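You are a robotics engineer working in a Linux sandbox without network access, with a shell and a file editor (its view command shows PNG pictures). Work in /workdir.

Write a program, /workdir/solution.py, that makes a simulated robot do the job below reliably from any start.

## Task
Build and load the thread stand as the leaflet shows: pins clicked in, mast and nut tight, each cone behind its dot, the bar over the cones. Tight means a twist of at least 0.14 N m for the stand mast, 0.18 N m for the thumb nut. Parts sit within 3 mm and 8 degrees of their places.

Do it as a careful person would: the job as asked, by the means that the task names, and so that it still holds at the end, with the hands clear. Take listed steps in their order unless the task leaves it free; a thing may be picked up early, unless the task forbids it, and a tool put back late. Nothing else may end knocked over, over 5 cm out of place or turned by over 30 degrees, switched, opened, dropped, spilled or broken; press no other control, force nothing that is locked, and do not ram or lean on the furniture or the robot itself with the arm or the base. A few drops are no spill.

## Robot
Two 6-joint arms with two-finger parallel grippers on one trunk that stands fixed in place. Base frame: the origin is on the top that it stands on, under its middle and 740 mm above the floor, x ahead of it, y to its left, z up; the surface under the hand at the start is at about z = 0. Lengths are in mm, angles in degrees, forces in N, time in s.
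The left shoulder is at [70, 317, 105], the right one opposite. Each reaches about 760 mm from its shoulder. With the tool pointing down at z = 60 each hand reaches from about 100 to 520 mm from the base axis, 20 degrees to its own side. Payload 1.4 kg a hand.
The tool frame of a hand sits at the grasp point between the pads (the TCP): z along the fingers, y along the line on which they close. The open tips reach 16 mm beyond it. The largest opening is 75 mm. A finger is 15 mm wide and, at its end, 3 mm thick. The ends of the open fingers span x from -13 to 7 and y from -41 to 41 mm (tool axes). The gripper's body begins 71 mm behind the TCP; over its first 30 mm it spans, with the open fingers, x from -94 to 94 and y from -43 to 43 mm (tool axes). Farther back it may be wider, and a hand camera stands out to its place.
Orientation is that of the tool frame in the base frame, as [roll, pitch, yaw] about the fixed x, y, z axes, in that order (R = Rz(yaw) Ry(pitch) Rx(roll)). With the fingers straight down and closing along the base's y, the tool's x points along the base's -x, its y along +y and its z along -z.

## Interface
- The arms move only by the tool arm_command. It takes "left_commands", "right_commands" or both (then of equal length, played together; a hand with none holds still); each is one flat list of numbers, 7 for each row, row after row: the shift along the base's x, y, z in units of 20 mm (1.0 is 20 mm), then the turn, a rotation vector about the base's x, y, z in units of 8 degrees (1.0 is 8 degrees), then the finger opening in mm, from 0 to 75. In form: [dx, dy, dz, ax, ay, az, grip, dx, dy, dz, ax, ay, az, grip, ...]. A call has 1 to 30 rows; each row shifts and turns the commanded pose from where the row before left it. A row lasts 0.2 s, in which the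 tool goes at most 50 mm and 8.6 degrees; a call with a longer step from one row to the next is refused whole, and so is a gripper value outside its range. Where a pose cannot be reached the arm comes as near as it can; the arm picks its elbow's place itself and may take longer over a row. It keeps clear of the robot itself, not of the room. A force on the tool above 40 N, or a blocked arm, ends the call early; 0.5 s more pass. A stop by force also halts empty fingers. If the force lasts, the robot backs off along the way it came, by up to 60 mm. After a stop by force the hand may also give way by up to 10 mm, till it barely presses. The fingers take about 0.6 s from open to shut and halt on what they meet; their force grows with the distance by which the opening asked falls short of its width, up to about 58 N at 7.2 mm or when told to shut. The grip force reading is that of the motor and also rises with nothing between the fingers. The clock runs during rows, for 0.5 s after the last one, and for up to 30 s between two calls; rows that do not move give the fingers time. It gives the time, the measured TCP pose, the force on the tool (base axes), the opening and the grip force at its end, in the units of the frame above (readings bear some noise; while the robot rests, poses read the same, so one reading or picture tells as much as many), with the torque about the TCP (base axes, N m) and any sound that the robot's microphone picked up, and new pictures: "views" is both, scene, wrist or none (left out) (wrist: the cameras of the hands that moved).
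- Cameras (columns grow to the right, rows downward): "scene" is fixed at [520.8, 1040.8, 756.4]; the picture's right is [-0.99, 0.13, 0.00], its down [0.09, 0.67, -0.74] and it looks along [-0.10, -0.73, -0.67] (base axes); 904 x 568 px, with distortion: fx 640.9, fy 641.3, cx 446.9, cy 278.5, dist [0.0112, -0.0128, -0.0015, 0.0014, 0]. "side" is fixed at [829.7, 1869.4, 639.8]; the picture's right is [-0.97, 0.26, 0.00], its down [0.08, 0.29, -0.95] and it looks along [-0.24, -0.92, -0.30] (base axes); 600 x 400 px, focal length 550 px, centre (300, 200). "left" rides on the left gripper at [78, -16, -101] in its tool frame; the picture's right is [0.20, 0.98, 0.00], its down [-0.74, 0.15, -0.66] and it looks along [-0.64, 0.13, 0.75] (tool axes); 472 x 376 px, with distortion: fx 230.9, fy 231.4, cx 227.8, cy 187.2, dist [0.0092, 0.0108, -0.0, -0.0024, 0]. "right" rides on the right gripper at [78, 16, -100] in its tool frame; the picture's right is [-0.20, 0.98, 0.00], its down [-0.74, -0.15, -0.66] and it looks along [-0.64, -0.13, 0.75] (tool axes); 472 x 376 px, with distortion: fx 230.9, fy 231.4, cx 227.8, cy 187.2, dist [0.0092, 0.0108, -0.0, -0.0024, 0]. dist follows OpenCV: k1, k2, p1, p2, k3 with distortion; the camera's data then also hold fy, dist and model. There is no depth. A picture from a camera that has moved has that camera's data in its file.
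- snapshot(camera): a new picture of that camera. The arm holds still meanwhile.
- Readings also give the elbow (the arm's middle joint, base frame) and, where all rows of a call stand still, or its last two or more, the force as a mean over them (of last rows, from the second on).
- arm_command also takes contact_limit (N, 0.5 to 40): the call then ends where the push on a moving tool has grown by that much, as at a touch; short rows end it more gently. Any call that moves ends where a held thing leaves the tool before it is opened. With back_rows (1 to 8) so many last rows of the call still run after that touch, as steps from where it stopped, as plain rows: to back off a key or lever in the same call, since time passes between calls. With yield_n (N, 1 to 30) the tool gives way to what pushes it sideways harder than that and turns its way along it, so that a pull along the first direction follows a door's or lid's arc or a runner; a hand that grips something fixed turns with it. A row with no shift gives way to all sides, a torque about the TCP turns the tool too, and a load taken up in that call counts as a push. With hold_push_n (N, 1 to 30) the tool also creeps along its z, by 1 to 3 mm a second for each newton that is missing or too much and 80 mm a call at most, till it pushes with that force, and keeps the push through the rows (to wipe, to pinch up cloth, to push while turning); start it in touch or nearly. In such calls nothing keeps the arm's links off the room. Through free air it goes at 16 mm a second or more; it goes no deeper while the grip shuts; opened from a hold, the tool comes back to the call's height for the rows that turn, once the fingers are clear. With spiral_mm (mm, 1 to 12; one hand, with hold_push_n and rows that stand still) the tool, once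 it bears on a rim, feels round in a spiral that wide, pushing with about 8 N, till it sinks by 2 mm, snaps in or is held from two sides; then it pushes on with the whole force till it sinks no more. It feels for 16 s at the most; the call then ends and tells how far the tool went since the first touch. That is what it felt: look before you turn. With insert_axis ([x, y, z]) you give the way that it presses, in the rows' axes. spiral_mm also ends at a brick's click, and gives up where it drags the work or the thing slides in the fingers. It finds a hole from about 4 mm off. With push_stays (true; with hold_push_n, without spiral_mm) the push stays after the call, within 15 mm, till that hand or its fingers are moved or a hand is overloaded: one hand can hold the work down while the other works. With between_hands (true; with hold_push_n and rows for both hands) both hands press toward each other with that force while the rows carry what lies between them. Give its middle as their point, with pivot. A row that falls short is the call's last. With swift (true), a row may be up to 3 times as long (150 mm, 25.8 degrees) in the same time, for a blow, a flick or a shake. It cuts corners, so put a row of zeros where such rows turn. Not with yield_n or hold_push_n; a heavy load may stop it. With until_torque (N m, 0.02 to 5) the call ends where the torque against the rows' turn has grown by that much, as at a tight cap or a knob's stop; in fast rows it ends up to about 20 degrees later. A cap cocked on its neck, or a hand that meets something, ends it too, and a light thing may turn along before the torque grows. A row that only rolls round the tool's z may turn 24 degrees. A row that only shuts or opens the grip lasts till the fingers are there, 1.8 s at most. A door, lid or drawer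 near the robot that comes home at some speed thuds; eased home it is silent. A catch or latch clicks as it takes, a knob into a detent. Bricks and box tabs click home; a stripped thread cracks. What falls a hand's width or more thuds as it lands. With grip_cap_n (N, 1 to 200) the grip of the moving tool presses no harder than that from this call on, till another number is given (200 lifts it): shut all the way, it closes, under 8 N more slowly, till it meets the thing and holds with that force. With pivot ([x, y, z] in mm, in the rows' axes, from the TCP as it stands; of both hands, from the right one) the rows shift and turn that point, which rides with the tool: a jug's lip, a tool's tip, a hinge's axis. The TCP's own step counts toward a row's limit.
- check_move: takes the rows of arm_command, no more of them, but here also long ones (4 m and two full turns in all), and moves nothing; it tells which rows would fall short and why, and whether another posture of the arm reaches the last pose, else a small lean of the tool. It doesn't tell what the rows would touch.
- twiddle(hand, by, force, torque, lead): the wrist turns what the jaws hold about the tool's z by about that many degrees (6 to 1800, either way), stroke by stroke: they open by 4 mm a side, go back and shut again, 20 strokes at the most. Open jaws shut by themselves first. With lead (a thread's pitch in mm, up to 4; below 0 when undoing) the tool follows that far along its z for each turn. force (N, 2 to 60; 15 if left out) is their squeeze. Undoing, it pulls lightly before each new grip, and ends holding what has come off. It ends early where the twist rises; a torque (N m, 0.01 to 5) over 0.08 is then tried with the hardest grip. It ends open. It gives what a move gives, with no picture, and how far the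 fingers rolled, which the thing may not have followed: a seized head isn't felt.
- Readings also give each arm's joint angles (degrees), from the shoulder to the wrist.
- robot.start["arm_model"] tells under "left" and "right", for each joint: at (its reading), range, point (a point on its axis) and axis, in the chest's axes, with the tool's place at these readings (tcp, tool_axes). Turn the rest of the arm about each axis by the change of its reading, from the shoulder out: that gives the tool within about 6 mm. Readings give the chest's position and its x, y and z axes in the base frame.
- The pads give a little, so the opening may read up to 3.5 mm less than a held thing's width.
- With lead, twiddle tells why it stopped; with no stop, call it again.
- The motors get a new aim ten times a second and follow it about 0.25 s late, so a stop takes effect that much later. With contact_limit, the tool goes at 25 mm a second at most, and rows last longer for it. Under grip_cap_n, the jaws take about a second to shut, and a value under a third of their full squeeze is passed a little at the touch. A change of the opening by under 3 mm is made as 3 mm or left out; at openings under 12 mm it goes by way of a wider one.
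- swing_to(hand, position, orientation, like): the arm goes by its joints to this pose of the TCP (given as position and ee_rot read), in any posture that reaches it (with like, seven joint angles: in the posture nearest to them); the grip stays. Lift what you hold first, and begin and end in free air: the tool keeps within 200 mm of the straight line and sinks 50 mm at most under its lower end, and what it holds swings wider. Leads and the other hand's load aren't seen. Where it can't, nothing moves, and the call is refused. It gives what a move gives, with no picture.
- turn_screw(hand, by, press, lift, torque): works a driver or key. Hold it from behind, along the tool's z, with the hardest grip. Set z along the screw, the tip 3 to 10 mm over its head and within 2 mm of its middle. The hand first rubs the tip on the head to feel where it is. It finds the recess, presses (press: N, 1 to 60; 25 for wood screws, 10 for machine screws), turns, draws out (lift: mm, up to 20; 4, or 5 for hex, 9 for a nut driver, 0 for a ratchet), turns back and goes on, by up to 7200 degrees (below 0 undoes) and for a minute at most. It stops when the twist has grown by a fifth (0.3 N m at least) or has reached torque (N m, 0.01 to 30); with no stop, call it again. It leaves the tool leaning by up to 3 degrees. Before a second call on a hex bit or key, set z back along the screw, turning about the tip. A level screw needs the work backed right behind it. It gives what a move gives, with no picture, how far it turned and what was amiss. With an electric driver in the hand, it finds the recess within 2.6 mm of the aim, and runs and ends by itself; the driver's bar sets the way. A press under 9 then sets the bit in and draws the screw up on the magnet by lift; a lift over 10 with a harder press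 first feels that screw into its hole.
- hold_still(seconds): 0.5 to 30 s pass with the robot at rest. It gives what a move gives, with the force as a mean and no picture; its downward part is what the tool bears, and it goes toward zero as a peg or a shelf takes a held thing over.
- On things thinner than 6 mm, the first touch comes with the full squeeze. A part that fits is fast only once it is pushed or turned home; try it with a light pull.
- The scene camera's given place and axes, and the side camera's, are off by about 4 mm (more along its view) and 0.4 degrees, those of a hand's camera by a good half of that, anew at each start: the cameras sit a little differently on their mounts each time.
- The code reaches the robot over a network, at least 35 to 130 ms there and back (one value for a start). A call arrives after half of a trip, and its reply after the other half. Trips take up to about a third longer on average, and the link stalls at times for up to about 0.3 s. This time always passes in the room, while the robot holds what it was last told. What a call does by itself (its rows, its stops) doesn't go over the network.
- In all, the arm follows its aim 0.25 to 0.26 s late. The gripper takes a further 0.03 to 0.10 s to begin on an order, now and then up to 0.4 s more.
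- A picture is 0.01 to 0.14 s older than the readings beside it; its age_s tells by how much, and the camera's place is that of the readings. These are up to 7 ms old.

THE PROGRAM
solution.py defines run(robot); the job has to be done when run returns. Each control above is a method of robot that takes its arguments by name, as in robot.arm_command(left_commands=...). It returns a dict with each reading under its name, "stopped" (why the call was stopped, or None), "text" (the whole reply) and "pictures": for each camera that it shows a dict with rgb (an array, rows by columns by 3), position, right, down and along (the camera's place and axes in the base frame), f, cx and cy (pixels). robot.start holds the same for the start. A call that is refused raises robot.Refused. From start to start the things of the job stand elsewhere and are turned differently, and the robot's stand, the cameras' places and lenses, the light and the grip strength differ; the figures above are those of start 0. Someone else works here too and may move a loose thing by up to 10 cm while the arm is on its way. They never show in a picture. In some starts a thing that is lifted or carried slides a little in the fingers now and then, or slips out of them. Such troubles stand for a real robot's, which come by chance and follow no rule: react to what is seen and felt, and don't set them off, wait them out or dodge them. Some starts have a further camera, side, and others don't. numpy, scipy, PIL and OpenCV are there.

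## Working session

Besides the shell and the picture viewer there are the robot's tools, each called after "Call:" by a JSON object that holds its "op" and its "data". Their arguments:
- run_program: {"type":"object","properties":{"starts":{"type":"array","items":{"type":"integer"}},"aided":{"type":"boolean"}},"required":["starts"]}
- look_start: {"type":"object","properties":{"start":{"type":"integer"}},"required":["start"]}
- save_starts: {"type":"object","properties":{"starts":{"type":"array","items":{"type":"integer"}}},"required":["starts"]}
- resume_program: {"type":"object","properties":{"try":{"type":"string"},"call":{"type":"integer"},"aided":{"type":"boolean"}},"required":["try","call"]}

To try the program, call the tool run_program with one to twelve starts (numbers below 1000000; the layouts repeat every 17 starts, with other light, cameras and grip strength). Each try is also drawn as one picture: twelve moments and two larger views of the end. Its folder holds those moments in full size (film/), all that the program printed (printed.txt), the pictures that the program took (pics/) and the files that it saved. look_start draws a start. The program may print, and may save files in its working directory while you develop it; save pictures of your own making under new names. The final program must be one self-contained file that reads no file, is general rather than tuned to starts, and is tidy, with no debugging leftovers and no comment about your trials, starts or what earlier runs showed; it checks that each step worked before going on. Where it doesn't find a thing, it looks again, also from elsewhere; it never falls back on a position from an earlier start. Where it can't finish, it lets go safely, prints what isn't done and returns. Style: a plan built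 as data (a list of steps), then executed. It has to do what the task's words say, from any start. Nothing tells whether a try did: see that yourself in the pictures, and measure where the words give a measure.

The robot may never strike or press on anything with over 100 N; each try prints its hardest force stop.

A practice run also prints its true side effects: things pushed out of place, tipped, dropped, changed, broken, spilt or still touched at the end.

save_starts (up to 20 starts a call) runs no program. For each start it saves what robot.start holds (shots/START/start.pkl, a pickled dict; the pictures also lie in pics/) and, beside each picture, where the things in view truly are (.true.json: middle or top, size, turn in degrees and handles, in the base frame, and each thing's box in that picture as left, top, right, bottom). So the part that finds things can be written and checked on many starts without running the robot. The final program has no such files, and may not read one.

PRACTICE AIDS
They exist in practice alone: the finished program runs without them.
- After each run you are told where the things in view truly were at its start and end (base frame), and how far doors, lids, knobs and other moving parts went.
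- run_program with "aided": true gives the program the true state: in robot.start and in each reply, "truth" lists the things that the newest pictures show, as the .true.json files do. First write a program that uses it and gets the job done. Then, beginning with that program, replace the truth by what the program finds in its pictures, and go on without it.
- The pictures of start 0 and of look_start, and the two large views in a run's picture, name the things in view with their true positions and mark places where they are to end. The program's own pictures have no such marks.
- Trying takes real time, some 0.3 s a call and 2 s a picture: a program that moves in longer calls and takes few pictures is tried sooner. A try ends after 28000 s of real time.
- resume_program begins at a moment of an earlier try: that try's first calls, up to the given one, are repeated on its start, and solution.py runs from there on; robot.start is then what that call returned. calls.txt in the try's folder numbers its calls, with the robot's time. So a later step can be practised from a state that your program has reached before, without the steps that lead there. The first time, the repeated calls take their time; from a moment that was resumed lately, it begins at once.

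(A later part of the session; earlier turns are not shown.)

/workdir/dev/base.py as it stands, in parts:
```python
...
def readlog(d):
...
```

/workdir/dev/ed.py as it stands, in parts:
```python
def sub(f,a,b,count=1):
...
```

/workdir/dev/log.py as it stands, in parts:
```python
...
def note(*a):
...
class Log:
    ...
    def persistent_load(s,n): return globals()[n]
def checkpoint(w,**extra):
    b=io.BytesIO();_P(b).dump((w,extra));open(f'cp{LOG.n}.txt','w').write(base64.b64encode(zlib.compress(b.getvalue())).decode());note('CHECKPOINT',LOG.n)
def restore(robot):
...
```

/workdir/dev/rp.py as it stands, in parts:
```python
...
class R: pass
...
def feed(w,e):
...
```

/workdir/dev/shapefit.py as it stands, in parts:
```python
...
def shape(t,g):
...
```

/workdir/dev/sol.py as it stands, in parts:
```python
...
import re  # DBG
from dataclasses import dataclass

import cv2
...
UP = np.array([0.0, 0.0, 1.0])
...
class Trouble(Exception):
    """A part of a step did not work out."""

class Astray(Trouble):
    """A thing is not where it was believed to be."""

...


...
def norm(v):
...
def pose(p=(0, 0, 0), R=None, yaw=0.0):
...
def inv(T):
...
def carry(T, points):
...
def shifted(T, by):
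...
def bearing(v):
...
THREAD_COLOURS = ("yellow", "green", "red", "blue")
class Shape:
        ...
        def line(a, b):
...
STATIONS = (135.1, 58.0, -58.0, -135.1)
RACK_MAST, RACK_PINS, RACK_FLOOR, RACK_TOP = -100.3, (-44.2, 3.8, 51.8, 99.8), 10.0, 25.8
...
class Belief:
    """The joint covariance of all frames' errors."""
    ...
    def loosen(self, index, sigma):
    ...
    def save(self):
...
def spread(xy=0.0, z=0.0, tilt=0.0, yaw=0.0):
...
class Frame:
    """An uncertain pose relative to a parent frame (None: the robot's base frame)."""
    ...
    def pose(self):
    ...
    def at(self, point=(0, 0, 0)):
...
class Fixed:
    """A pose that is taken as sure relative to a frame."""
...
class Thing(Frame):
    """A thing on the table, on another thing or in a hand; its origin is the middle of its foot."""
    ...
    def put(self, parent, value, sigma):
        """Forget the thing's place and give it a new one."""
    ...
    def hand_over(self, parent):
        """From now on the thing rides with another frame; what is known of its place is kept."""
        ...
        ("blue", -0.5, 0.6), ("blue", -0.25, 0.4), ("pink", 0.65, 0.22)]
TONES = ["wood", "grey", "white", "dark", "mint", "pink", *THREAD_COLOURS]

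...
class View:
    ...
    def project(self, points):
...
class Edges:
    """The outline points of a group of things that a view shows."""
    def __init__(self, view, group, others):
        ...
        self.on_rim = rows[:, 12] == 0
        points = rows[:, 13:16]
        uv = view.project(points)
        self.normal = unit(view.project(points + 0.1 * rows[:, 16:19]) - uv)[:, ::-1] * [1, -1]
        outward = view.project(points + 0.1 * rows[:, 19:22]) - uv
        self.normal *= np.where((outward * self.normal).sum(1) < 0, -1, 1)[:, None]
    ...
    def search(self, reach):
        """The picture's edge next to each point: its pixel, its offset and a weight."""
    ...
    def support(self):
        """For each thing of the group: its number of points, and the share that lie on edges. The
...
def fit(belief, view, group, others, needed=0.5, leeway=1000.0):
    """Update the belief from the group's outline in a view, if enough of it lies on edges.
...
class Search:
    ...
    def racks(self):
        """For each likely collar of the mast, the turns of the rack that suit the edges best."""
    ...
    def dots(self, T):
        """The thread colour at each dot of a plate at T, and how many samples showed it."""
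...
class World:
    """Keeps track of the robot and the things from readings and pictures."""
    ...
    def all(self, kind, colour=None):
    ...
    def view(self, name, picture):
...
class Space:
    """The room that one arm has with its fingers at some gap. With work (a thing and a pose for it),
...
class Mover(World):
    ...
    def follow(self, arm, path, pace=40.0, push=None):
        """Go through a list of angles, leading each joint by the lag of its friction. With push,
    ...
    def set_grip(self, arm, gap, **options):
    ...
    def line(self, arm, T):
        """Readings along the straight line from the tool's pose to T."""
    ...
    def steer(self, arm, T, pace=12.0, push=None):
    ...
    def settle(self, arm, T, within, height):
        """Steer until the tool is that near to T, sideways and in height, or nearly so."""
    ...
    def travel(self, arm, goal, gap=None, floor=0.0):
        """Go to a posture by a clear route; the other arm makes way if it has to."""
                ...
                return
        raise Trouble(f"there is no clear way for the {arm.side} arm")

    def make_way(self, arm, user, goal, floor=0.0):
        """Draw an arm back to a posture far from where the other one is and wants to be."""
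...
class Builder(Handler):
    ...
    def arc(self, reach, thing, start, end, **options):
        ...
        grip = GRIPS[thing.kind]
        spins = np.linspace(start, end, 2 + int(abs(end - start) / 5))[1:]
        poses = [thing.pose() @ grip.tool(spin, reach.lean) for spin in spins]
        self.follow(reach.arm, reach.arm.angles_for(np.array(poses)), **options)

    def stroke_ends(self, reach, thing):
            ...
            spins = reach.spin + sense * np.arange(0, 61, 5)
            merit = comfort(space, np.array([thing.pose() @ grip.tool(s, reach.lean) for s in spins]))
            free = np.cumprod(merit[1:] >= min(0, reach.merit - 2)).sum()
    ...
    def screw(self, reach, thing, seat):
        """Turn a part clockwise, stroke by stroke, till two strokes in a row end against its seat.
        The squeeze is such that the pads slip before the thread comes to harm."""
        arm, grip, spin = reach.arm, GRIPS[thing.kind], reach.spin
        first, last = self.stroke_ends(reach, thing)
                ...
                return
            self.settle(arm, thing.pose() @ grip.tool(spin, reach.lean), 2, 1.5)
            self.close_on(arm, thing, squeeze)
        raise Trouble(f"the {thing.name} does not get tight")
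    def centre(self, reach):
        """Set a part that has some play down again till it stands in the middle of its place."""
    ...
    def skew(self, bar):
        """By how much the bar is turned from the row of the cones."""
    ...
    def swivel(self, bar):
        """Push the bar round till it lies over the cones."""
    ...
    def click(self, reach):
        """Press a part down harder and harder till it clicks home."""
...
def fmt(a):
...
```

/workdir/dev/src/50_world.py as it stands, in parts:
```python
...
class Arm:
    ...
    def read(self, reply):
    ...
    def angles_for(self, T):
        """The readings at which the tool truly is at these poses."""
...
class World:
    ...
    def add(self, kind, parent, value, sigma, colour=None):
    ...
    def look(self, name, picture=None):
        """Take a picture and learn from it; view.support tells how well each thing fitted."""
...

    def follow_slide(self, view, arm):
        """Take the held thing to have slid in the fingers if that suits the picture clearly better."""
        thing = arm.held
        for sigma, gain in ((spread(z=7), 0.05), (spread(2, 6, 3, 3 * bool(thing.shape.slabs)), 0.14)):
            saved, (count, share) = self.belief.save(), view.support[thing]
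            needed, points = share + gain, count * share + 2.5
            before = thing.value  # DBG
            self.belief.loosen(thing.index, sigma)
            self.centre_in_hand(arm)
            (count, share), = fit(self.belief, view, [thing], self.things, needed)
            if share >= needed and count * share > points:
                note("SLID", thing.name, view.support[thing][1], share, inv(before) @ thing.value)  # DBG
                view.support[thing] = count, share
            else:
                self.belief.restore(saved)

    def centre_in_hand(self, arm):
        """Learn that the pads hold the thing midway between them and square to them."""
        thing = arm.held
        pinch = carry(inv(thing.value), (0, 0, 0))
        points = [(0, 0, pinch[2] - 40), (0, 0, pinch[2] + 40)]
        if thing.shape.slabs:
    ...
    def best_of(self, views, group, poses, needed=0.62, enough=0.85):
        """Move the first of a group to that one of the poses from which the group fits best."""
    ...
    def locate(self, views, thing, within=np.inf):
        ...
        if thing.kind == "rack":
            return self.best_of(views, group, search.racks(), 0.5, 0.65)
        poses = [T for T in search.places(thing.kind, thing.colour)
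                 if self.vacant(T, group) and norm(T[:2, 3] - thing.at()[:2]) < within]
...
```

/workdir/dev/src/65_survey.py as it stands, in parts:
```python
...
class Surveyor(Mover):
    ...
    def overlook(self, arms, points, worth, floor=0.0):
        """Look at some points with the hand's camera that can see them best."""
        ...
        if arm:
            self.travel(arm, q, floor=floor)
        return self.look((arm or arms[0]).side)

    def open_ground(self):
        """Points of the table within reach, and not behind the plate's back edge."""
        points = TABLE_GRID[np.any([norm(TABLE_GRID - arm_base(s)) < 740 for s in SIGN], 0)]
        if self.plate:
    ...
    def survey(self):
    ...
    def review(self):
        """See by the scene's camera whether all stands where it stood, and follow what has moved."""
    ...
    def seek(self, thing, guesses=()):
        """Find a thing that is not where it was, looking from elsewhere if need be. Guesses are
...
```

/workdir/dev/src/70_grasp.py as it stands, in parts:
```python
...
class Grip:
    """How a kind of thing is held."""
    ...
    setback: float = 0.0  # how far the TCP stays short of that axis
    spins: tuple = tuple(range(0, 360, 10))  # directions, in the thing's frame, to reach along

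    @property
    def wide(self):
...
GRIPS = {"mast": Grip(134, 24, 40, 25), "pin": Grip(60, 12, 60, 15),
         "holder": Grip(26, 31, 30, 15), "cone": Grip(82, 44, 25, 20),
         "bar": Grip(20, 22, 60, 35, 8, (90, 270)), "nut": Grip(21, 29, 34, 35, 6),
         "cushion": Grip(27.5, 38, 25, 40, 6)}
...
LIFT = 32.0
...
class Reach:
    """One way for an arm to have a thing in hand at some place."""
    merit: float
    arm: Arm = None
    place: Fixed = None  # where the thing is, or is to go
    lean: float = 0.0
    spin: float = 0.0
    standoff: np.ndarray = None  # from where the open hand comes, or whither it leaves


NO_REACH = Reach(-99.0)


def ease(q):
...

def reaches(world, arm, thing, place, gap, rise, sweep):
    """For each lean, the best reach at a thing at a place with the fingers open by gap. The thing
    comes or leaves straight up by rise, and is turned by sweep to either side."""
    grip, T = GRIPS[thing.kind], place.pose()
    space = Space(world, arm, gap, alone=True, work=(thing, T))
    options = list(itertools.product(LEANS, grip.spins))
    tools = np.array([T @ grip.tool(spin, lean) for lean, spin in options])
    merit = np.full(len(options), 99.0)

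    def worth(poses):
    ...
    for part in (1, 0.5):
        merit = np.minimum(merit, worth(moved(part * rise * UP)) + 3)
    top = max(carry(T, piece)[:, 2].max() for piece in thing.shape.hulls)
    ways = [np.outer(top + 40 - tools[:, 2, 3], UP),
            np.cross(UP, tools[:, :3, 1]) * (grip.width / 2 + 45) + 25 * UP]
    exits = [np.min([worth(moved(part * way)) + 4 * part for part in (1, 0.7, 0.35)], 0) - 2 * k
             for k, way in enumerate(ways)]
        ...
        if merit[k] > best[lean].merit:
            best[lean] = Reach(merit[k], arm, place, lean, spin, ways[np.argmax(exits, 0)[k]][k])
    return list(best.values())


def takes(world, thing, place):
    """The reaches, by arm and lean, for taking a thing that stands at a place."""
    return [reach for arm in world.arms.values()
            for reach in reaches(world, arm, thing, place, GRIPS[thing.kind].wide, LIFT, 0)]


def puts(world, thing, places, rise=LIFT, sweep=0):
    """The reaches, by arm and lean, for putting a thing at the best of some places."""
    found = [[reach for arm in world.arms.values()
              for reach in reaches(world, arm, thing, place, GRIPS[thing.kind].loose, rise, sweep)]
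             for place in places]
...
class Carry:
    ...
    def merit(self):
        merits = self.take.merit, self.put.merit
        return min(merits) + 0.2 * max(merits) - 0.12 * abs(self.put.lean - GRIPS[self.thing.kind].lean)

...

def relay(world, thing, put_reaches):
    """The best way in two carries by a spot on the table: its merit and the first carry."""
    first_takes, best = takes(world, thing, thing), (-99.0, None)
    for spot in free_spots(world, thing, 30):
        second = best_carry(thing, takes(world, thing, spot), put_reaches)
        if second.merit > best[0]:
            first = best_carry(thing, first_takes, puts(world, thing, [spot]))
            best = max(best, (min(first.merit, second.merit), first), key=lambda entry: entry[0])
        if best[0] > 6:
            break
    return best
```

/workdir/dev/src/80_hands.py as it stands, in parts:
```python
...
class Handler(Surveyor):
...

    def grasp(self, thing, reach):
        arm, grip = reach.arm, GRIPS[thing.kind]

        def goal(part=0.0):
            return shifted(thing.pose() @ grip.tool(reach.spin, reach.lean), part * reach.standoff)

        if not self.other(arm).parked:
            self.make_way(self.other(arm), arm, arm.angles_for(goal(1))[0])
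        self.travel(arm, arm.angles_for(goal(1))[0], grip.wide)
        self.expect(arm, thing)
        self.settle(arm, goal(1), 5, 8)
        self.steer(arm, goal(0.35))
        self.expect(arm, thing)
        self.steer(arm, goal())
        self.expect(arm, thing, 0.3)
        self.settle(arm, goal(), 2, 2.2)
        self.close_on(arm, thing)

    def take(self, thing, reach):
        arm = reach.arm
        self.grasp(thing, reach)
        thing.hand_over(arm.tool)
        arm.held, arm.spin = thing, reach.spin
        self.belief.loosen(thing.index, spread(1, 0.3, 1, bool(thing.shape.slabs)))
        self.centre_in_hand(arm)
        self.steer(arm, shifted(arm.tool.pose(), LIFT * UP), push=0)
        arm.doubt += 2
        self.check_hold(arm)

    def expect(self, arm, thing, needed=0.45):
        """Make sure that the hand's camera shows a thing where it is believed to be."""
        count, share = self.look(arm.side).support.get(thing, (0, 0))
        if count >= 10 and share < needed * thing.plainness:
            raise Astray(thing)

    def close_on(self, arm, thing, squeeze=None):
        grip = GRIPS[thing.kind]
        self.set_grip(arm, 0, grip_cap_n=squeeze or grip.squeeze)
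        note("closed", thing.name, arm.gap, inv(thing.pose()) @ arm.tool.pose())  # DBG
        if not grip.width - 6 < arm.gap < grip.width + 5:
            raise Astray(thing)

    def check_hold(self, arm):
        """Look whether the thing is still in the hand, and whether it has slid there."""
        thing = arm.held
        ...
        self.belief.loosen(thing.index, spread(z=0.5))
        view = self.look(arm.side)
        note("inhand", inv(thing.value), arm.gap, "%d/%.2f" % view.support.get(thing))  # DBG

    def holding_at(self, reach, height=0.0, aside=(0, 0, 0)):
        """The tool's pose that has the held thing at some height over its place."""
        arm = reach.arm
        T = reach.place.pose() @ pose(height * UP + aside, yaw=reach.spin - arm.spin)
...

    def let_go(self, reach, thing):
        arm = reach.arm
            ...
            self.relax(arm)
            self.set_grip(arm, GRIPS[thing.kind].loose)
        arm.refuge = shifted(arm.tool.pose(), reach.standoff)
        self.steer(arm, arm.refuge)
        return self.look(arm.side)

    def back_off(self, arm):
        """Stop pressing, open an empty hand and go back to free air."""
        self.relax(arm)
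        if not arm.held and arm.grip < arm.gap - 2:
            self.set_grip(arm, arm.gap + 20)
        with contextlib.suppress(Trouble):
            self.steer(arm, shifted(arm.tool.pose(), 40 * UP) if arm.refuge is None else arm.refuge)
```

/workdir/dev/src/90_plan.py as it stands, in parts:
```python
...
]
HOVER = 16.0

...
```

View /workdir/tmp/m.png

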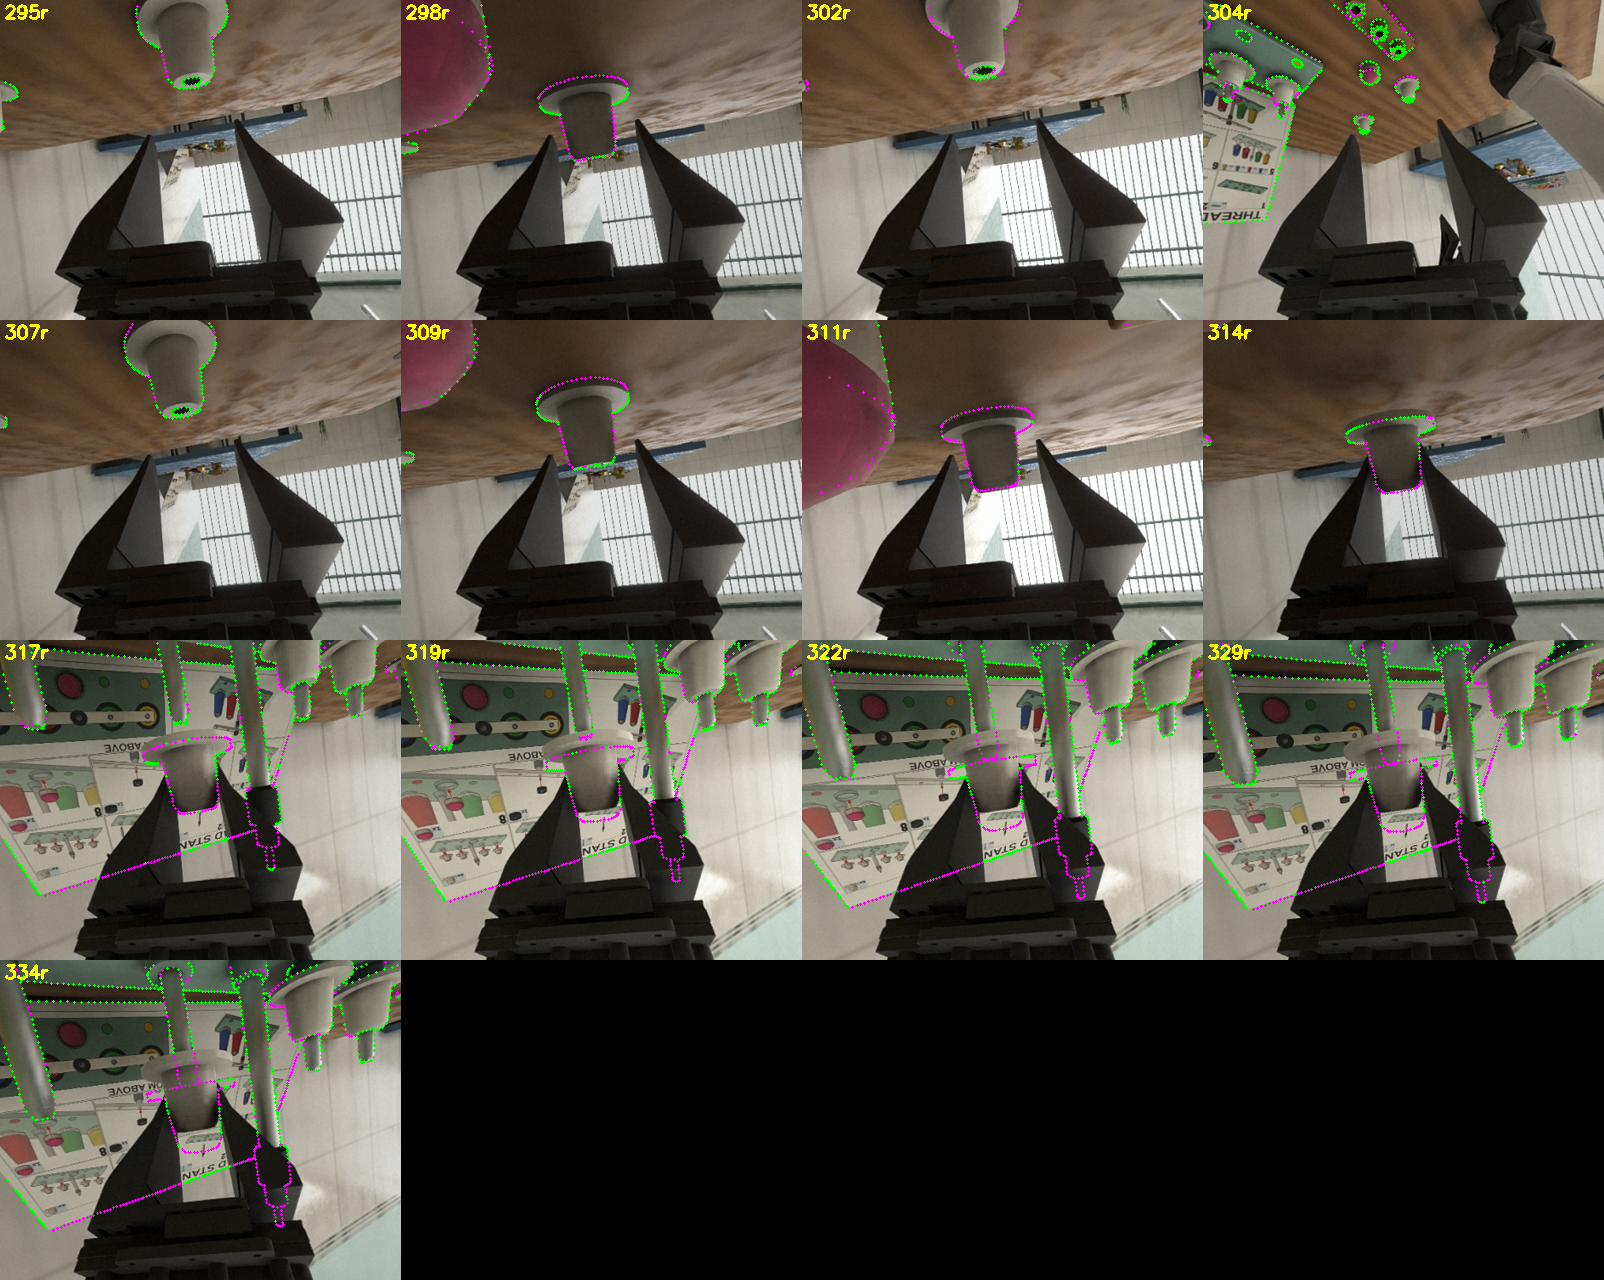

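```bash
cd /workdir && cat > tmp/t32.py <<'E'
import sys;sys.path.insert(0,'/workdir/dev')
from rp import *
kind=sys.argv[1]
rows=[]
for d in sys.argv[2:]:
    L={e[3]:e for e in readlog(d)};B=[]
    with open(d+'/belief.pkl','rb') as f:
        while True:
            try: B.append(pickle.load(f))
            except EOFError: break
    r=R();r.start=L[0][2];w=World(r);last=0
    for n,c,T,things in B:
        for k in range(last+1,n+1): feed(w,L[k])
        last=n
        if c=='scene': continue
        near=[i for i,(k,col,P) in enumerate(things) if k==kind and norm(P[:3,3]-T[:3,3])<190]
        if not near: continue
        v=w.view(c,L[n][2]['pictures'][c]);bl=Belief();v.covered=v.covered;cam=v.camera.pose();v.camera=Frame(bl,None,T,spread())
        G=[Thing(bl,k,None,P,spread(),col) for k,col,P in things]
        t=G[min(near,key=lambda i:norm(things[i][2][:3,3]-T[:3,3]))];P=t.value.copy();out=[]
        for uns in (0,1):
            s=[]
            for dz in (0,-9,-5,5,9):
                t.value=P@pose((0,0,dz));e=Edges(v,[t],G)
                if uns: e.contrast=e.contrast*~(e.contrast>0).all(1)[:,None]
                s.append(e.support()[0][1])
            out+=[s[0],max(s[1:])]
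        if len(e)>40: rows.append(out)
a=np.array(rows);print(len(a))
for name,c in (('signed',0),('unsigned',2)):
    print(name,'true',np.percentile(a[:,c],[2,10,25,50]),'false',np.percentile(a[:,c+1],[50,75,90,98]),'margin',np.percentile(a[:,c]-a[:,c+1],[2,10,25,50]))
E
for k in holder bar; do OMP_NUM_THREADS=1 python3 tmp/t32.py $k runs/019_start{2,3,4} runs/015_start1; done
```

```text
69
signed true [0.07 0.36 0.64 0.77] false [0.24 0.28 0.37 0.4 ] margin [-0.02  0.12  0.39  0.53]
unsigned true [0.18 0.51 0.87 0.92] false [0.45 0.51 0.56 0.63] margin [-0.08  0.04  0.37  0.47]
80
signed true [0.71 0.79 0.81 0.83] false [0.25 0.3  0.36 0.41] margin [0.43 0.48 0.53 0.57]
unsigned true [0.83 0.9  0.95 0.96] false [0.36 0.44 0.49 0.53] margin [0.42 0.47 0.53 0.59]
```

```bash
cd /workdir && sed -n '/^class Frame/,$p' dev/src/30_belief.py
```

```text
class Frame:
    """An uncertain pose relative to a parent frame (None: the robot's base frame)."""

    def __init__(self, belief, parent, value, sigma):
        self.belief, self.parent, self.value = belief, parent, value
        belief.admit(self, sigma)

    def pose(self):
        return self.parent.pose() @ self.value if self.parent else self.value

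    def at(self, point=(0, 0, 0)):
        return carry(self.pose(), point)

    def nudge(self, change):
        self.value = self.value @ pose(change[:3], rot(change[3:]))

    def twists(self):
        """How each error moves this frame: rows of shift at the base's origin, then of turn."""
        out = self.parent.twists() if self.parent else np.zeros((6, len(self.belief.cov)))
        T = self.pose()
        out[:3, self.index[:3]] = out[3:, self.index[3:]] = T[:3, :3]
        out[:3, self.index[3:]] = np.cross(T[:3, 3], T[:3, :3].T).T
        return out


class Fixed:
    """A pose that is taken as sure relative to a frame."""

    def __init__(self, parent, T):
        self.parent, self.value, self.twists = parent, inv(parent.pose()) @ T, parent.twists

    def pose(self):
        return self.parent.pose() @ self.value


class Joints:
    """An arm's read angles, put right by a lasting offset and a changing play in each joint and by
    an error of its base. The errors cancel at the TCP in the posture in which it was zeroed."""

    OFFSET = np.array([0.5, 0.6, 0.9, 3.0, 1.4, 2.6])
    PLAY = np.array([0.15, 0.15, 0.2, 0.3, 0.3, 0.25])
    ZEROED = np.array([0.5, 25, 74, 82, 90, 0.5])

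    def __init__(self, belief, side):
        self.belief, self.side, self.q, self.value = belief, side, self.ZEROED, np.zeros(12)
        self.parent = self.base = Frame(belief, None, pose(), spread(60, 60, 0.7, 0.05))
        self.cached = (None, None)
        belief.admit(self, np.r_[self.OFFSET, self.PLAY])
        belief.observe(twists_at(self.twists(), self.pose()[:3, 3])[:3], np.zeros(3), 1.5)

    def update(self, q):
        """Take a new reading; the play is forgotten as far as the joints have moved."""
        keep = np.exp(-(np.abs(q - self.q) + 0.1 * norm(q - self.q)) / 2) * 0.97
        play, cov = self.index[6:], self.belief.cov
        self.value[6:] *= keep
        cov[play] *= keep[:, None]
        cov[:, play] *= keep
        self.belief.loosen(play, self.PLAY * np.sqrt(1 - keep ** 2))
        self.q = q

    def error(self):
        return self.value[:6] + self.value[6:]

    def solved(self):
        q = self.q + self.error()
        if not np.array_equal(q, self.cached[0]):
            self.cached = q, [a[0] for a in forward(self.side, q)]
        return self.cached[1]

    def pose(self):
        return self.base.value @ self.solved()[0]

    def nudge(self, change):
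        self.value = self.value + change

    def twists(self):
        _, points, axes = self.solved()
        points, axes = carry(self.base.value, points), axes @ self.base.value[:3, :3].T
        out = self.base.twists()
        out[:, self.index] = np.tile(np.c_[np.cross(points, axes), axes].T * DEG, 2)
        return out


class Thing(Frame):
    """A thing on the table, on another thing or in a hand; its origin is the middle of its foot."""

    def __init__(self, belief, kind, parent, value, sigma, colour=None):
        super().__init__(belief, parent, value, sigma)
        self.kind, self.colour = kind, colour
        self.plainness = 1.0  # lowered when the thing has proved hard to make out
        self.name = f"{colour} {kind}" if colour else kind
        self.shape = cone_shape(colour) if kind == "cone" else SHAPES[kind]

    def put(self, parent, value, sigma):
        """Forget the thing's place and give it a new one."""
        self.parent, self.value = parent, value
        self.belief.reset(self.index, sigma)

    def hand_over(self, parent):
        """From now on the thing rides with another frame; what is known of its place is kept."""
        T = self.pose()
        twists = twists_at(self.twists() - parent.twists(), T[:3, 3])
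        change = np.eye(len(self.belief.cov))
        change[self.index] = np.vstack([T[:3, :3].T @ twists[:3], T[:3, :3].T @ twists[3:]])
        self.belief.cov = change @ self.belief.cov @ change.T
        self.parent, self.value = parent, inv(parent.pose()) @ T

    def rides_on(self, other):
        return self.parent is other or isinstance(self.parent, Thing) and self.parent.rides_on(other)

    def outline(self, eye, step):
        return self.shape.outline(eye, step)


class Fingers:
    """The open fingers as a mark by which a hand's camera finds its place on the hand."""

    shape = None

    def __init__(self, tool, gap):
        self.pose, self.twists, self.gap = tool.pose, tool.twists, gap

    def outline(self, eye, step):
        rows = []
        for finger, (a, b) in itertools.product((-1, 1), FINGER_EDGES):
            points = (np.linspace(a, b, 16) + (0, self.gap / 2, 0)) * (1, finger, 1)
            tangent = unit(points[-1] - points[0])
            outward = finger * unit(np.cross(points[0] - eye, tangent))
            rows += [np.r_[p, tangent, outward, CONTRAST["dark"], 0] for p in points]
        return np.array(rows)
```

```bash
cd /workdir && cat > tmp/p2.py <<'E'
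import sys,re;sys.path.insert(0,'dev')
from ed import sub
sub('00','from dataclasses import dataclass\n','from dataclasses import dataclass, replace\n')
# vision
sub('40','''        points = rows[:, 13:16]
        uv = view.project(points)
''','''        points = rows[:, 13:16]
        self.contrast[(self.contrast > 0).all(1) & (norm(points - eye) < HAND_SHADOW)] = 0
        uv = view.project(points)
''')
sub('40','''TONES = ["wood"''','''HAND_SHADOW = 165.0  # this near to a hand's camera, white things may look darker than their ground
TONES = ["wood"''')
# world
s=open('dev/src/50_world.py').read()
a=s.index('    def follow_slide');b=s.index('    def centre_in_hand')
s=s[:a]+'''    def follow_slide(self, view, arm):
        thing = arm.held
        for sigma, gain in ((spread(z=7), 0.05), (spread(2, 6, 3, 3 * bool(thing.shape.slabs)), 0.14)):
            self.reconsider(view, thing, sigma, gain, arm)

    def reconsider(self, view, thing, sigma, gain, arm=None):
        """Take a thing, maybe in an arm's hand, to have shifted if that suits a view clearly better."""
        saved, (count, share) = self.belief.save(), view.support[thing]
        needed, points = max(share + gain, 0.62), count * share + 2.5
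        before = thing.value  # DBG
        self.belief.loosen(thing.index, sigma)
        if arm:
            self.centre_in_hand(arm)
        (count, share), = fit(self.belief, view, [thing], self.things, needed)
        if share >= needed and count * share > points:
            note("SLID", thing.name, view.support[thing][1], share, inv(before) @ thing.value)  # DBG
            view.support[thing] = count, share
        else:
            self.belief.restore(saved)

'''+s[b:]
open('dev/src/50_world.py','w').write(s)
sub('50','''            return self.best_of(views, group, search.racks(), 0.5, 0.65)
''','''            known = [thing.pose()] if thing is self.rack else []
            return self.best_of(views, group, known + search.racks(), 0.5, 0.65)
''')
# grasp
sub('70','''    spins: tuple = tuple(range(0, 360, 10))  # directions, in the thing's frame, to reach along
''','''    spins: tuple = tuple(range(0, 360, 10))  # directions, in the thing's frame, to reach along
    drawback: float = 0.0  # how far the hand draws back as it lifts
''')
sub('70','''LEANS = ''','''# Grips that bring in what lies too near or too far for those above.
FETCHING_GRIPS = {"bar": replace(GRIPS["bar"], setback=70),
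                  "cushion": Grip(31, 38, 15, 55, 15, drawback=15),
                  "holder": Grip(31, 31, 20, 55, 12, drawback=15),
                  "cone": Grip(82, 44, 25, 55, 10, drawback=15)}
LEANS = ''')
sub('70','''    arm: Arm = None
    place''','''    arm: Arm = None
    grip: Grip = None
    gap: float = 0.0  # of the open fingers
    place''')
sub('70','''    standoff: np.ndarray = None  # from where the open hand comes, or whither it leaves

''','''    standoff: np.ndarray = None  # from where the open hand comes, or whither it leaves

    def tool(self, thing, spin=None):
        return thing.pose() @ self.grip.tool(self.spin if spin is None else spin, self.lean)

''')
sub('70','def reaches(world, arm, thing, place, gap, rise, sweep):','def reaches(world, arm, thing, grip, gap, place, rise, sweep):')
sub('70','''    grip, T = GRIPS[thing.kind], place.pose()
    space''','''    T = place.pose()
    space''')
sub('70','''    merit = np.full(len(options), 99.0)
''','''    merit, back = np.full(len(options), 99.0), np.cross(UP, tools[:, :3, 1])
''')
sub('70','moved(part * rise * UP)','moved(part * (rise * UP + grip.drawback * back))')
sub('70','''    ways = [np.outer(top + 40 - tools[:, 2, 3], UP),
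            np.cross(UP, tools[:, :3, 1]) * (grip.width / 2 + 45) + 25 * UP]
''','''    ways = [np.outer(top + 40 - tools[:, 2, 3], UP), back * (grip.width / 2 + 45) + 25 * UP]
''')
sub('70','''            best[lean] = Reach(merit[k], arm, place, lean, spin, ways[np.argmax(exits, 0)[k]][k])
''','''            best[lean] = Reach(merit[k], arm, grip, gap, place, lean, spin,
                               ways[np.argmax(exits, 0)[k]][k])
''')
sub('70','def takes(world, thing, place):','def takes(world, thing, grip, place):')
sub('70','reaches(world, arm, thing, place, GRIPS[thing.kind].wide, LIFT, 0)','reaches(world, arm, thing, grip, grip.wide, place, LIFT, 0)')
sub('70','def puts(world, thing, places,','def puts(world, thing, grip, places,')
sub('70','reaches(world, arm, thing, place, GRIPS[thing.kind].loose, rise, sweep)','reaches(world, arm, thing, grip, grip.loose, place, rise, sweep)')
sub('70','NO_REACH = Reach(-99.0)','NO_REACH = Reach(-99.0, grip=GRIPS["pin"])')
sub('70','GRIPS[self.thing.kind].lean)','self.put.grip.lean)')
s=open('dev/src/70_grasp.py').read()
s=s[:s.index('def relay')]+'''def relay(world, thing, put_reaches):
    """The best way in two carries by a spot on the table: its merit and the first carry."""
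    usual, best = GRIPS[thing.kind], (-99.0, None)
    grip, first_takes = usual, takes(world, thing, usual, thing)
    if thing.kind in FETCHING_GRIPS and max(reach.merit for reach in first_takes) < 0:
        other = takes(world, thing, FETCHING_GRIPS[thing.kind], thing)
        if max(reach.merit for reach in other) > max(reach.merit for reach in first_takes):
            grip, first_takes = FETCHING_GRIPS[thing.kind], other
    enough = min(6, max(reach.merit for reach in first_takes))
    for spot in free_spots(world, thing, 30):
        second = best_carry(thing, takes(world, thing, usual, spot), put_reaches)
        if second.merit > best[0]:
            first = best_carry(thing, first_takes, puts(world, thing, grip, [spot]))
            best = max(best, (min(first.merit, second.merit), first), key=lambda entry: entry[0])
        if best[0] > enough and second.merit > 3:
            break
    return best


'''
open('dev/src/70_grasp.py','w').write(s)
# hands
s=open('dev/src/80_hands.py').read()
a=s.index('    def grasp');b=s.index('    def check_hold')
s=s[:a]+'''    def grasp(self, thing, reach):
        arm = reach.arm

        def goal(part=0.0):
            return shifted(reach.tool(thing), part * reach.standoff)

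        if not self.other(arm).parked:
            self.make_way(self.other(arm), arm, arm.angles_for(goal(1))[0])
        self.travel(arm, arm.angles_for(goal(1))[0], reach.gap)
        self.expect(arm, thing)
        self.settle(arm, goal(1), 5, 8)
        self.steer(arm, goal(0.35))
        self.expect(arm, thing)
        self.steer(arm, goal())
        self.expect(arm, thing, 0.3)
        self.settle(arm, goal(), 2, 2.2)
        self.close_on(reach, thing, reach.grip.squeeze)
        thing.hand_over(arm.tool)
        arm.held, arm.spin = thing, reach.spin
        self.belief.loosen(thing.index, spread(1, 0.3, 1, bool(thing.shape.slabs)))
        self.centre_in_hand(arm)

    def take(self, thing, reach):
        arm = reach.arm
        self.grasp(thing, reach)
        T = arm.tool.pose()
        self.steer(arm, shifted(T, LIFT * UP + reach.grip.drawback * np.cross(UP, T[:3, 1])), push=0)
        arm.doubt += 2
        self.check_hold(arm)

    def expect(self, arm, thing, needed=0.45):
        """Make sure that the hand's camera shows a thing where it is believed to be."""
        count, share = self.look(arm.side).support.get(thing, (0, 0))
        if count >= 10 and share < needed * thing.plainness:
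            raise Astray(thing)

    def close_on(self, reach, thing, squeeze):
        arm = reach.arm
        self.set_grip(arm, 0, grip_cap_n=squeeze)
        note("closed", thing.name, arm.gap, inv(thing.pose()) @ arm.tool.pose())  # DBG
        if not -6 < arm.gap - reach.grip.width < 5:
            raise Astray(thing)

'''+s[b:]
open('dev/src/80_hands.py','w').write(s)
sub('80','''        view = self.look(arm.side)
        note("inhand", inv(thing.value), arm.gap, "%d/%.2f" % view.support.get(thing))  # DBG
''','''        view = self.look(arm.side)
        note("inhand", inv(thing.value), arm.gap, "%d/%.2f" % view.support.get(thing))  # DBG
        count, share = view.support.get(self.plate, (0, 0))
        if count >= 60 and share < 0.35 * self.plate.plainness:
            raise Astray(self.plate)
''')
sub('80','"""Look whether the thing is still in the hand, and whether it has slid there."""','"""Look whether the thing is still in the hand and where, and the plate still in its place."""')
sub('80','''    def let_go(self, reach, thing):''','''    def let_go(self, reach):''')
sub('80','self.set_grip(arm, GRIPS[thing.kind].loose)','self.set_grip(arm, reach.grip.loose)')
sub('80','''        self.steer(arm, arm.refuge)
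        return self.look(arm.side)
''','''        self.steer(arm, arm.refuge)

    def set_down(self, reach, mouth=0.0):
        """Put the held thing on the table, or into a socket that is so deep."""
        self.bring(reach, mouth + 25)
        if mouth:
            self.enter(reach, mouth)
        self.lower(reach)
        self.settle_in(reach, 0, spread(3, 0.1, 0.03, 2))
        self.let_go(reach)
        self.look(reach.arm.side)

    def drop_gently(self, arm):
        """Lower the held thing till it touches whatever is below, and open the hand."""
        for height in np.arange(arm.held.at()[2], -5, -20.0):
            if self.play(arm, self.line(arm, shifted(arm.tool.pose(), -min(height + 5, 20) * UP)),
                         contact_limit=12):
                break
        arm.held.hand_over(self.table)
        arm.held, arm.refuge = None, None
        self.back_off(arm)
''')
# fasten
sub('85','''        grip = GRIPS[thing.kind]
        spins = np.linspace(start, end, 2 + int(abs(end - start) / 5))[1:]
        poses = [thing.pose() @ grip.tool(spin, reach.lean) for spin in spins]
        self.follow(reach.arm, reach.arm.angles_for(np.array(poses)), **options)
''','''        spins = np.linspace(start, end, 2 + int(abs(end - start) / 5))[1:]
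        poses = np.array([reach.tool(thing, spin) for spin in spins])
        self.follow(reach.arm, reach.arm.angles_for(poses), **options)
''')
sub('85','''        grip = GRIPS[thing.kind]
        space = Space(self, reach.arm, grip.loose,''','''        space = Space(self, reach.arm, reach.gap,''')
sub('85','[thing.pose() @ grip.tool(s, reach.lean) for s in spins]','[reach.tool(thing, spin) for spin in spins]')
sub('85','reach.arm, GRIPS[thing.kind], reach.spin','reach.arm, reach.grip, reach.spin')
sub('85','thing.pose() @ grip.tool(spin, reach.lean), 2, 1.5','reach.tool(thing, spin), 2, 1.5')
sub('85','self.close_on(arm, thing, squeeze)','self.close_on(reach, thing, squeeze)')
# survey
sub('65','''        if arm:
            self.travel(arm, q, floor=floor)
''','''        if arm:
            try:
                self.travel(arm, q, floor=floor)
            except Blocked:
                pass
''')
sub('00','''class Astray(''','''class Blocked(Trouble):
    """There is no clear way for an arm."""


class Astray(''')
sub('60','raise Trouble(f"there is no clear way','raise Blocked(f"there is no clear way')
s=open('dev/src/65_survey.py').read()
s=s.replace('''            try:
                self.travel(arm, q, floor=floor)
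            except Blocked:
                pass
''','''            with contextlib.suppress(Blocked):
                self.travel(arm, q, floor=floor)
''');open('dev/src/65_survey.py','w').write(s)
# plan
s=open('dev/src/90_plan.py').read()
s=s[:s.index('HOVER = 16.0')]+'''HOVER = 16.0  # how far above that mouth a part is brought
ATTEMPTS = 8


class Job(Builder):
    """Carries out the plan."""

    def __init__(self, robot):
        super().__init__(robot)
        self.carry, self.source = None, None  # the carry under way, and where its thing came from
        self.fastened, self.done = set(), set()  # steps before and after their inspection

    def part_at(self, step):
        """The part that is believed to be at a step's place, if any."""
        return next((t for t in self.things if t.kind == step.kind and t.parent is self.plate
                     and norm(t.value[:2, 3] - step.foot[:2]) < 15), None)

    def seat_reaches(self, step, thing):
        if thing.parent is self.plate:
            yaws = [bearing(thing.value[:3, 0])]
        else:
            yaws = range(0, 180, 15) if step.fastening == "swivel" else [0]
        places = [Fixed(self.plate, self.plate.pose() @ pose(step.foot, yaw=yaw)) for yaw in yaws]
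        return puts(self, thing, GRIPS[step.kind], places, step.mouth + HOVER,
                    30 * (step.fastening == "screw"))

    def choose(self, step, later):
        """The carry for a step that leaves the best ones for the later steps of its kind; if none
        is good, the first carry of a relay."""
        colour = None if step.dot is None else self.dots[step.dot]
        parts = [t for t in self.all(step.kind, colour) if t.parent is not self.plate]
        steps = [step] + [s for s in later if (s.kind, s.dot) == (step.kind, step.dot)]
        seats = [self.seat_reaches(s, parts[0]) for s in steps]
        carries = [[best_carry(part, reach, seat) for seat in seats] for part, reach in
                   ((part, takes(self, part, GRIPS[step.kind], part)) for part in parts)]
        order = max(itertools.permutations(carries, min(len(parts), len(steps))),
                    key=lambda rows: sum(np.clip(row[k].merit, -8, 9) for k, row in enumerate(rows)))
        best = order[0][0]
        merit = best.merit
        if merit < 0 and best.thing.parent is self.table:
            merit, best = max((merit + 3, best), relay(self, best.thing, seats[0]),
                              key=lambda entry: entry[0])
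        if merit < -25:
            raise Trouble(f"no arm can bring the {step.kind} to its place")
        return best

    def pick_up(self, step, later):
        self.review()
        self.carry = carry = self.choose(step, later)
        self.source = Fixed(carry.thing.parent, carry.thing.pose())
        note("CARRY", carry.thing.name, carry.merit, carry.take.arm.side, carry.take.lean, carry.take.spin, carry.put.spin, carry.put.place.pose())  # DBG
        self.take(carry.thing, carry.take)

    def take_anew(self, step, thing):
        """Grasp a part that is at its place but not yet fastened there."""
        reach = max(self.seat_reaches(step, thing), key=lambda r: r.merit)
        if reach.merit < -25:
            raise Trouble(f"no arm can get at the {thing.name}")
        self.carry, self.source = Carry(thing, reach, reach), reach.place
        note("ANEW", thing.name, reach.merit, thing.value)  # DBG
        self.grasp(thing, reach)

    def fasten(self, step, reach, thing):
        self.sounds = ""
        self.lower(reach)
        if step.fastening == "click":
            self.click(reach)
        if step.fastening == "centre":
            self.centre(reach)
        height = self.offset(reach)[2] if step.fastening == "screw" else 0
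        play = 1.2 if step.fastening == "centre" else 0.4
        self.settle_in(reach, height, spread(play, 1.5, 0.5, 3 * bool(thing.shape.slabs)))
        if step.fastening == "screw":
            self.screw(reach, thing, step.foot[2])
        self.fastened.add(step)
        self.let_go(reach)

    def inspect(self, step, thing):
        """Make sure by sight that a part sits at its place."""
        view = self.look(self.busy.side)
        for _ in range(3):
            self.reconsider(view, thing, spread(z=10), 0.12)
            count, share = view.support[thing]
            note("MOUNTED", thing.name, thing.value, count, share)  # DBG
            if count >= 15 and share > 0.55 * thing.plainness:
                break
            view = self.overlook(list(self.arms.values()), thing.at([thing.shape.height * UP]), [1.0])
        else:
            raise Astray(thing)
        if norm(thing.value[:3, 3] - step.foot) > 2.7:
            self.fastened.discard(step)
            raise Trouble(f"the {thing.name} does not sit right")

    def perform(self, step, later):
        """Do a step, or what is left of it."""
        while step not in self.fastened or not self.part_at(step):
            self.fastened.discard(step)
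            if self.part_at(step):
                self.take_anew(step, self.part_at(step))
            else:
                if self.carry and self.carry.put.arm.held:
                    self.second_opinion(self.carry.put)
                else:
                    self.pick_up(step, later)
                if self.carry.put.place.parent is self.table:
                    self.set_down(self.carry.put)
                    continue
                self.bring(self.carry.put, step.mouth + HOVER)
                self.enter(self.carry.put, step.mouth)
            self.fasten(step, self.carry.put, self.carry.thing)
        self.inspect(step, self.part_at(step))
        if step.fastening == "swivel":
            self.swivel(self.part_at(step))
        self.done.add(step)

    def recover(self, trouble):
        """Get the hand into free air, and find what has gone astray."""
        note("TROUBLE", trouble)  # DBG
        arm = self.busy
        if isinstance(trouble, Slipped):
            trouble.thing.hand_over(self.table)
            arm.held, self.lost = None, trouble.thing
        self.back_off(arm)
        if isinstance(trouble, Astray):
            self.lost = self.rack if trouble.thing.parent is self.rack else trouble.thing
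        if self.lost:
            thing, before = self.lost, self.lost.at()
            ends = (self.source, self.carry.put.place) if self.carry and self.carry.thing is thing else ()
            self.seek(thing, [place for place in ends if place.parent is not self.table])
            if isinstance(trouble, Astray) and norm(thing.at() - before) < 4:
                trouble.thing.plainness *= 0.6

    def achieve(self, step, later):
        trouble = None
        for _ in range(ATTEMPTS):
            try:
                if trouble:
                    self.recover(trouble)
                return self.perform(step, later)
            except Trouble as new:
                trouble = new
        raise trouble

    def audit(self, plan):
        """Look the finished stand over; if the nut has dragged the bar along, both are to do again."""
        bar, = self.all("bar")
        self.belief.loosen(bar.index, spread(yaw=5))
        self.look("scene")
        holes = bar.at([(0, y, 0) for y in STATIONS])
        self.overlook(list(self.arms.values()), holes, np.ones(len(holes)))
        note("AUDIT", self.skew(bar))  # DBG
        if abs(self.skew(bar)) > 6:
            self.done -= {step for step in plan if step.kind in ("bar", "nut")}
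            self.fastened -= {step for step in plan if step.kind == "nut"}

    def stand_back(self):
        """Give back what a hand still holds, and draw both hands away."""
        for arm in self.arms.values():
            with contextlib.suppress(Trouble):
                if arm.held:
                    self.back_off(arm)
                    self.set_down(replace(self.carry.take, place=self.source),
                                  (RACK_TOP - RACK_FLOOR) * (self.source.parent is self.rack))
            with contextlib.suppress(Trouble):
                if arm.held:
                    self.drop_gently(arm)
                if arm.refuge is not None:
                    self.back_off(arm)
                self.make_way(arm, self.other(arm), self.other(arm).q)

    def execute(self, plan):
        try:
            self.survey()
            for _ in range(3):
                pending = [step for step in plan if step not in self.done]
                for k, step in enumerate(pending):
                    checkpoint(self)  # DBG
                    self.achieve(step, pending[k + 1:])
                self.audit(plan)
                if self.done == set(plan):
                    break
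        except Trouble as trouble:
            note("GIVING UP", trouble)  # DBG
            print(f"Giving up: {trouble}.")
        finally:
            self.stand_back()
            undone = [str(step) for step in plan if step not in self.done]
            print("Not done: " + "; ".join(undone) if undone else "The thread stand is built and loaded.")


def run(robot):
    Job(robot).execute(PLAN)
'''
open('dev/src/90_plan.py','w').write(s)
E
python3 tmp/p2.py && cat > tmp/e12.py <<'E'
import traceback
def run(robot):
    if 'STATE' in globals():
        w,x=restore(robot);w.survey=lambda:None
    else:
        r=Log(robot);w=r.w=Job(r)
    try: w.execute(PLAN)
    except Exception as e:
        note('FAIL',traceback.format_exc());print('FAIL',repr(e))
E
sed -i 's/^def checkpoint(w,\*\*extra):/def checkpoint(w,**extra):\n    w.__dict__.pop("survey",None)/' dev/log.py
python3 dev/build.py && (OMP_NUM_THREADS=1 python3 tmp/t20.py 0 4 > tmp/a.txt & OMP_NUM_THREADS=1 python3 tmp/t20.py 10 12 > tmp/b.txt; wait; cat tmp/a.txt tmp/b.txt)
```

```text
0 y199 mas:l25/4 pin:l15/4 pin:l10/3 pin:l15/2 pin:l15/4 hol:l30/5 hol:l10/2 hol:l15/4 hol:l35/4 con:l20/1 con:r45/3 con:l30/5 con:l20/6 bar:l35/4 nut:l35/7 cus:l55/-18> cus:l45/9 26s
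4 y-105 mas:r25/4 pin:l15/4 pin:r15/3 pin:r55/1 pin:r15/4 hol:l15/6 hol:l45/3 hol:l5/5> hol:r5/3 hol:r15/6 con:r20/6> con:l35/4 con:r30/3 con:r30/5 con:r20/6 bar:r30/4 nut:r35/6 cus:r40/8 34s
10 y-149 mas:r25/4 pin:r15/4 pin:r15/3 pin:r10/1 pin:r15/4 hol:l25/5 hol:r15/5 hol:r5/3 hol:r20/6 con:r40/4> con:l40/4 con:r30/3 con:r30/5 con:r20/6 BAR! nut:r35/7 cus:r45/9 30s
12 y-102 mas:r25/4 pin:l15/4 pin:r15/3 pin:r10/1 pin:r15/4 hol:l15/6 hol:l45/3 hol:r40/2 hol:r15/6 con:r40/4> con:l35/4 con:r30/3 con:r30/5 con:r20/6 bar:l35/7> bar:r35/6 NUT! cus:r45/9 26s
```

```bash
cd /workdir && cat > tmp/t33.py <<'E'
import sys;sys.path.insert(0,'/workdir/dev')
from tw import *
w=layout(10,Job);w.dots=THREAD_COLOURS
for k,s in enumerate(PLAN[:13]):
    P=[t for t in w.all(s.kind,None if s.dot is None else w.dots[s.dot]) if t.parent is not w.plate];P[0].put(w.plate,pose(s.foot),spread())
bar,=w.all('bar')
for sb in (-110,-70,8,40,70,100,125):
    g=replace(GRIPS['bar'],setback=sb);r=takes(w,bar,g,bar)
    print(sb,' '.join(f'{x.arm.side[0]}{x.lean:.0f}/{x.spin}:{x.merit:.0f}' for x in r if x.merit>-99))
E
OMP_NUM_THREADS=1 python3 tmp/t33.py
```

```text
-110 r5/270:5 r10/270:5 r15/270:5 r20/270:4 r25/270:4 r30/270:4 r35/270:4 r40/270:4 r45/270:-5
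-70 r5/270:5 r10/270:5 r15/270:4 r20/270:4 r25/270:4 r30/270:3 r35/270:3 r40/270:1 r45/270:-6
8 
40 l40/90:-8 l45/90:5 l50/90:-10
70 l25/90:-6 l30/90:5 l35/90:6 l40/90:6 l45/90:7 l50/90:-10
100 l10/90:-6 l15/90:6 l20/90:6 l25/90:6 l30/90:6 l35/90:6 l40/90:6 l45/90:7 l50/90:-11
125 l5/90:6 l10/90:6 l15/90:6 l20/90:6 l25/90:6 l30/90:6 l35/90:6 l40/90:6 l45/90:7 l50/90:-11
```

```bash
cd /workdir && cat >> tmp/t33.py <<'E'
seat=w.seat_reaches(PLAN[13],bar);print(' '.join(f'{x.arm.side[0]}{x.lean:.0f}:{x.merit:.0f}' for x in seat if x.merit>-99))
g=FETCHING_GRIPS['bar'];ft=takes(w,bar,g,bar)
for spot in free_spots(w,bar,30):
    print(fmt(spot.pose()),'%.0f %.0f'%(best_carry(bar,takes(w,bar,GRIPS['bar'],spot),seat).merit,best_carry(bar,ft,puts(w,bar,g,[spot])).merit),end=' | ')
E
OMP_NUM_THREADS=1 python3 tmp/t33.py | tail -2 | cut -c1-2500
```

```text
r20:-98 r25:-98 r30:8 r35:8 r40:8 r45:-2
P[519.71 336.31 0.00][0.00 0.00 131.31] -97 6 | P[378.91 319.33 0.00][0.00 0.00 64.40] -97 6 | P[338.40 319.90 0.00][0.00 0.00 112.17] -97 6 | P[359.36 366.85 0.00][0.00 0.00 76.54] -97 6 | P[436.69 396.42 0.00][0.00 0.00 82.81] -97 6 | P[176.32 300.46 0.00][0.00 0.00 172.30] -97 -99 | P[233.97 380.02 0.00][0.00 0.00 148.03] -97 4 | P[344.80 334.27 0.00][0.00 0.00 148.09] -97 5 | P[457.19 369.64 0.00][0.00 0.00 134.68] -97 6 | P[388.21 246.46 0.00][0.00 0.00 104.18] -97 6 | P[597.43 240.27 0.00][0.00 0.00 76.07] -97 7 | P[222.76 351.65 0.00][0.00 0.00 148.28] -97 -9 | P[339.50 394.18 0.00][0.00 0.00 27.36] -97 3 | P[477.84 327.81 0.00][0.00 0.00 43.01] -97 5 | P[536.38 270.16 0.00][0.00 0.00 84.02] -97 7 | P[467.25 336.47 0.00][0.00 0.00 32.23] -97 4 | P[256.93 354.67 0.00][0.00 0.00 0.88] -97 -0 | P[308.86 393.24 0.00][0.00 0.00 149.52] -97 5 | P[504.65 318.60 0.00][0.00 0.00 64.15]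 -97 6 | P[398.42 284.06 0.00][0.00 0.00 85.67] -97 7 | P[413.28 389.61 0.00][0.00 0.00 151.74] -97 5 | P[175.20 22.60 0.00][0.00 0.00 174.89] 7 6 | P[556.01 371.29 0.00][0.00 0.00 92.73] -97 7 | P[414.32 326.96 0.00][0.00 0.00 73.19] -97 6 | P[440.24 323.65 0.00][0.00 0.00 26.97] -97 4 | P[486.45 250.76 0.00][0.00 0.00 23.50] -97 5 | P[562.21 357.92 0.00][0.00 0.00 22.03] -97 4 | P[383.12 285.96 0.00][0.00 0.00 119.87] -97 6 | P[554.53 297.69 0.00][0.00 0.00 67.94] -97 6 | P[498.66 227.52 0.00][0.00 0.00 31.28] -97 5 | 
```

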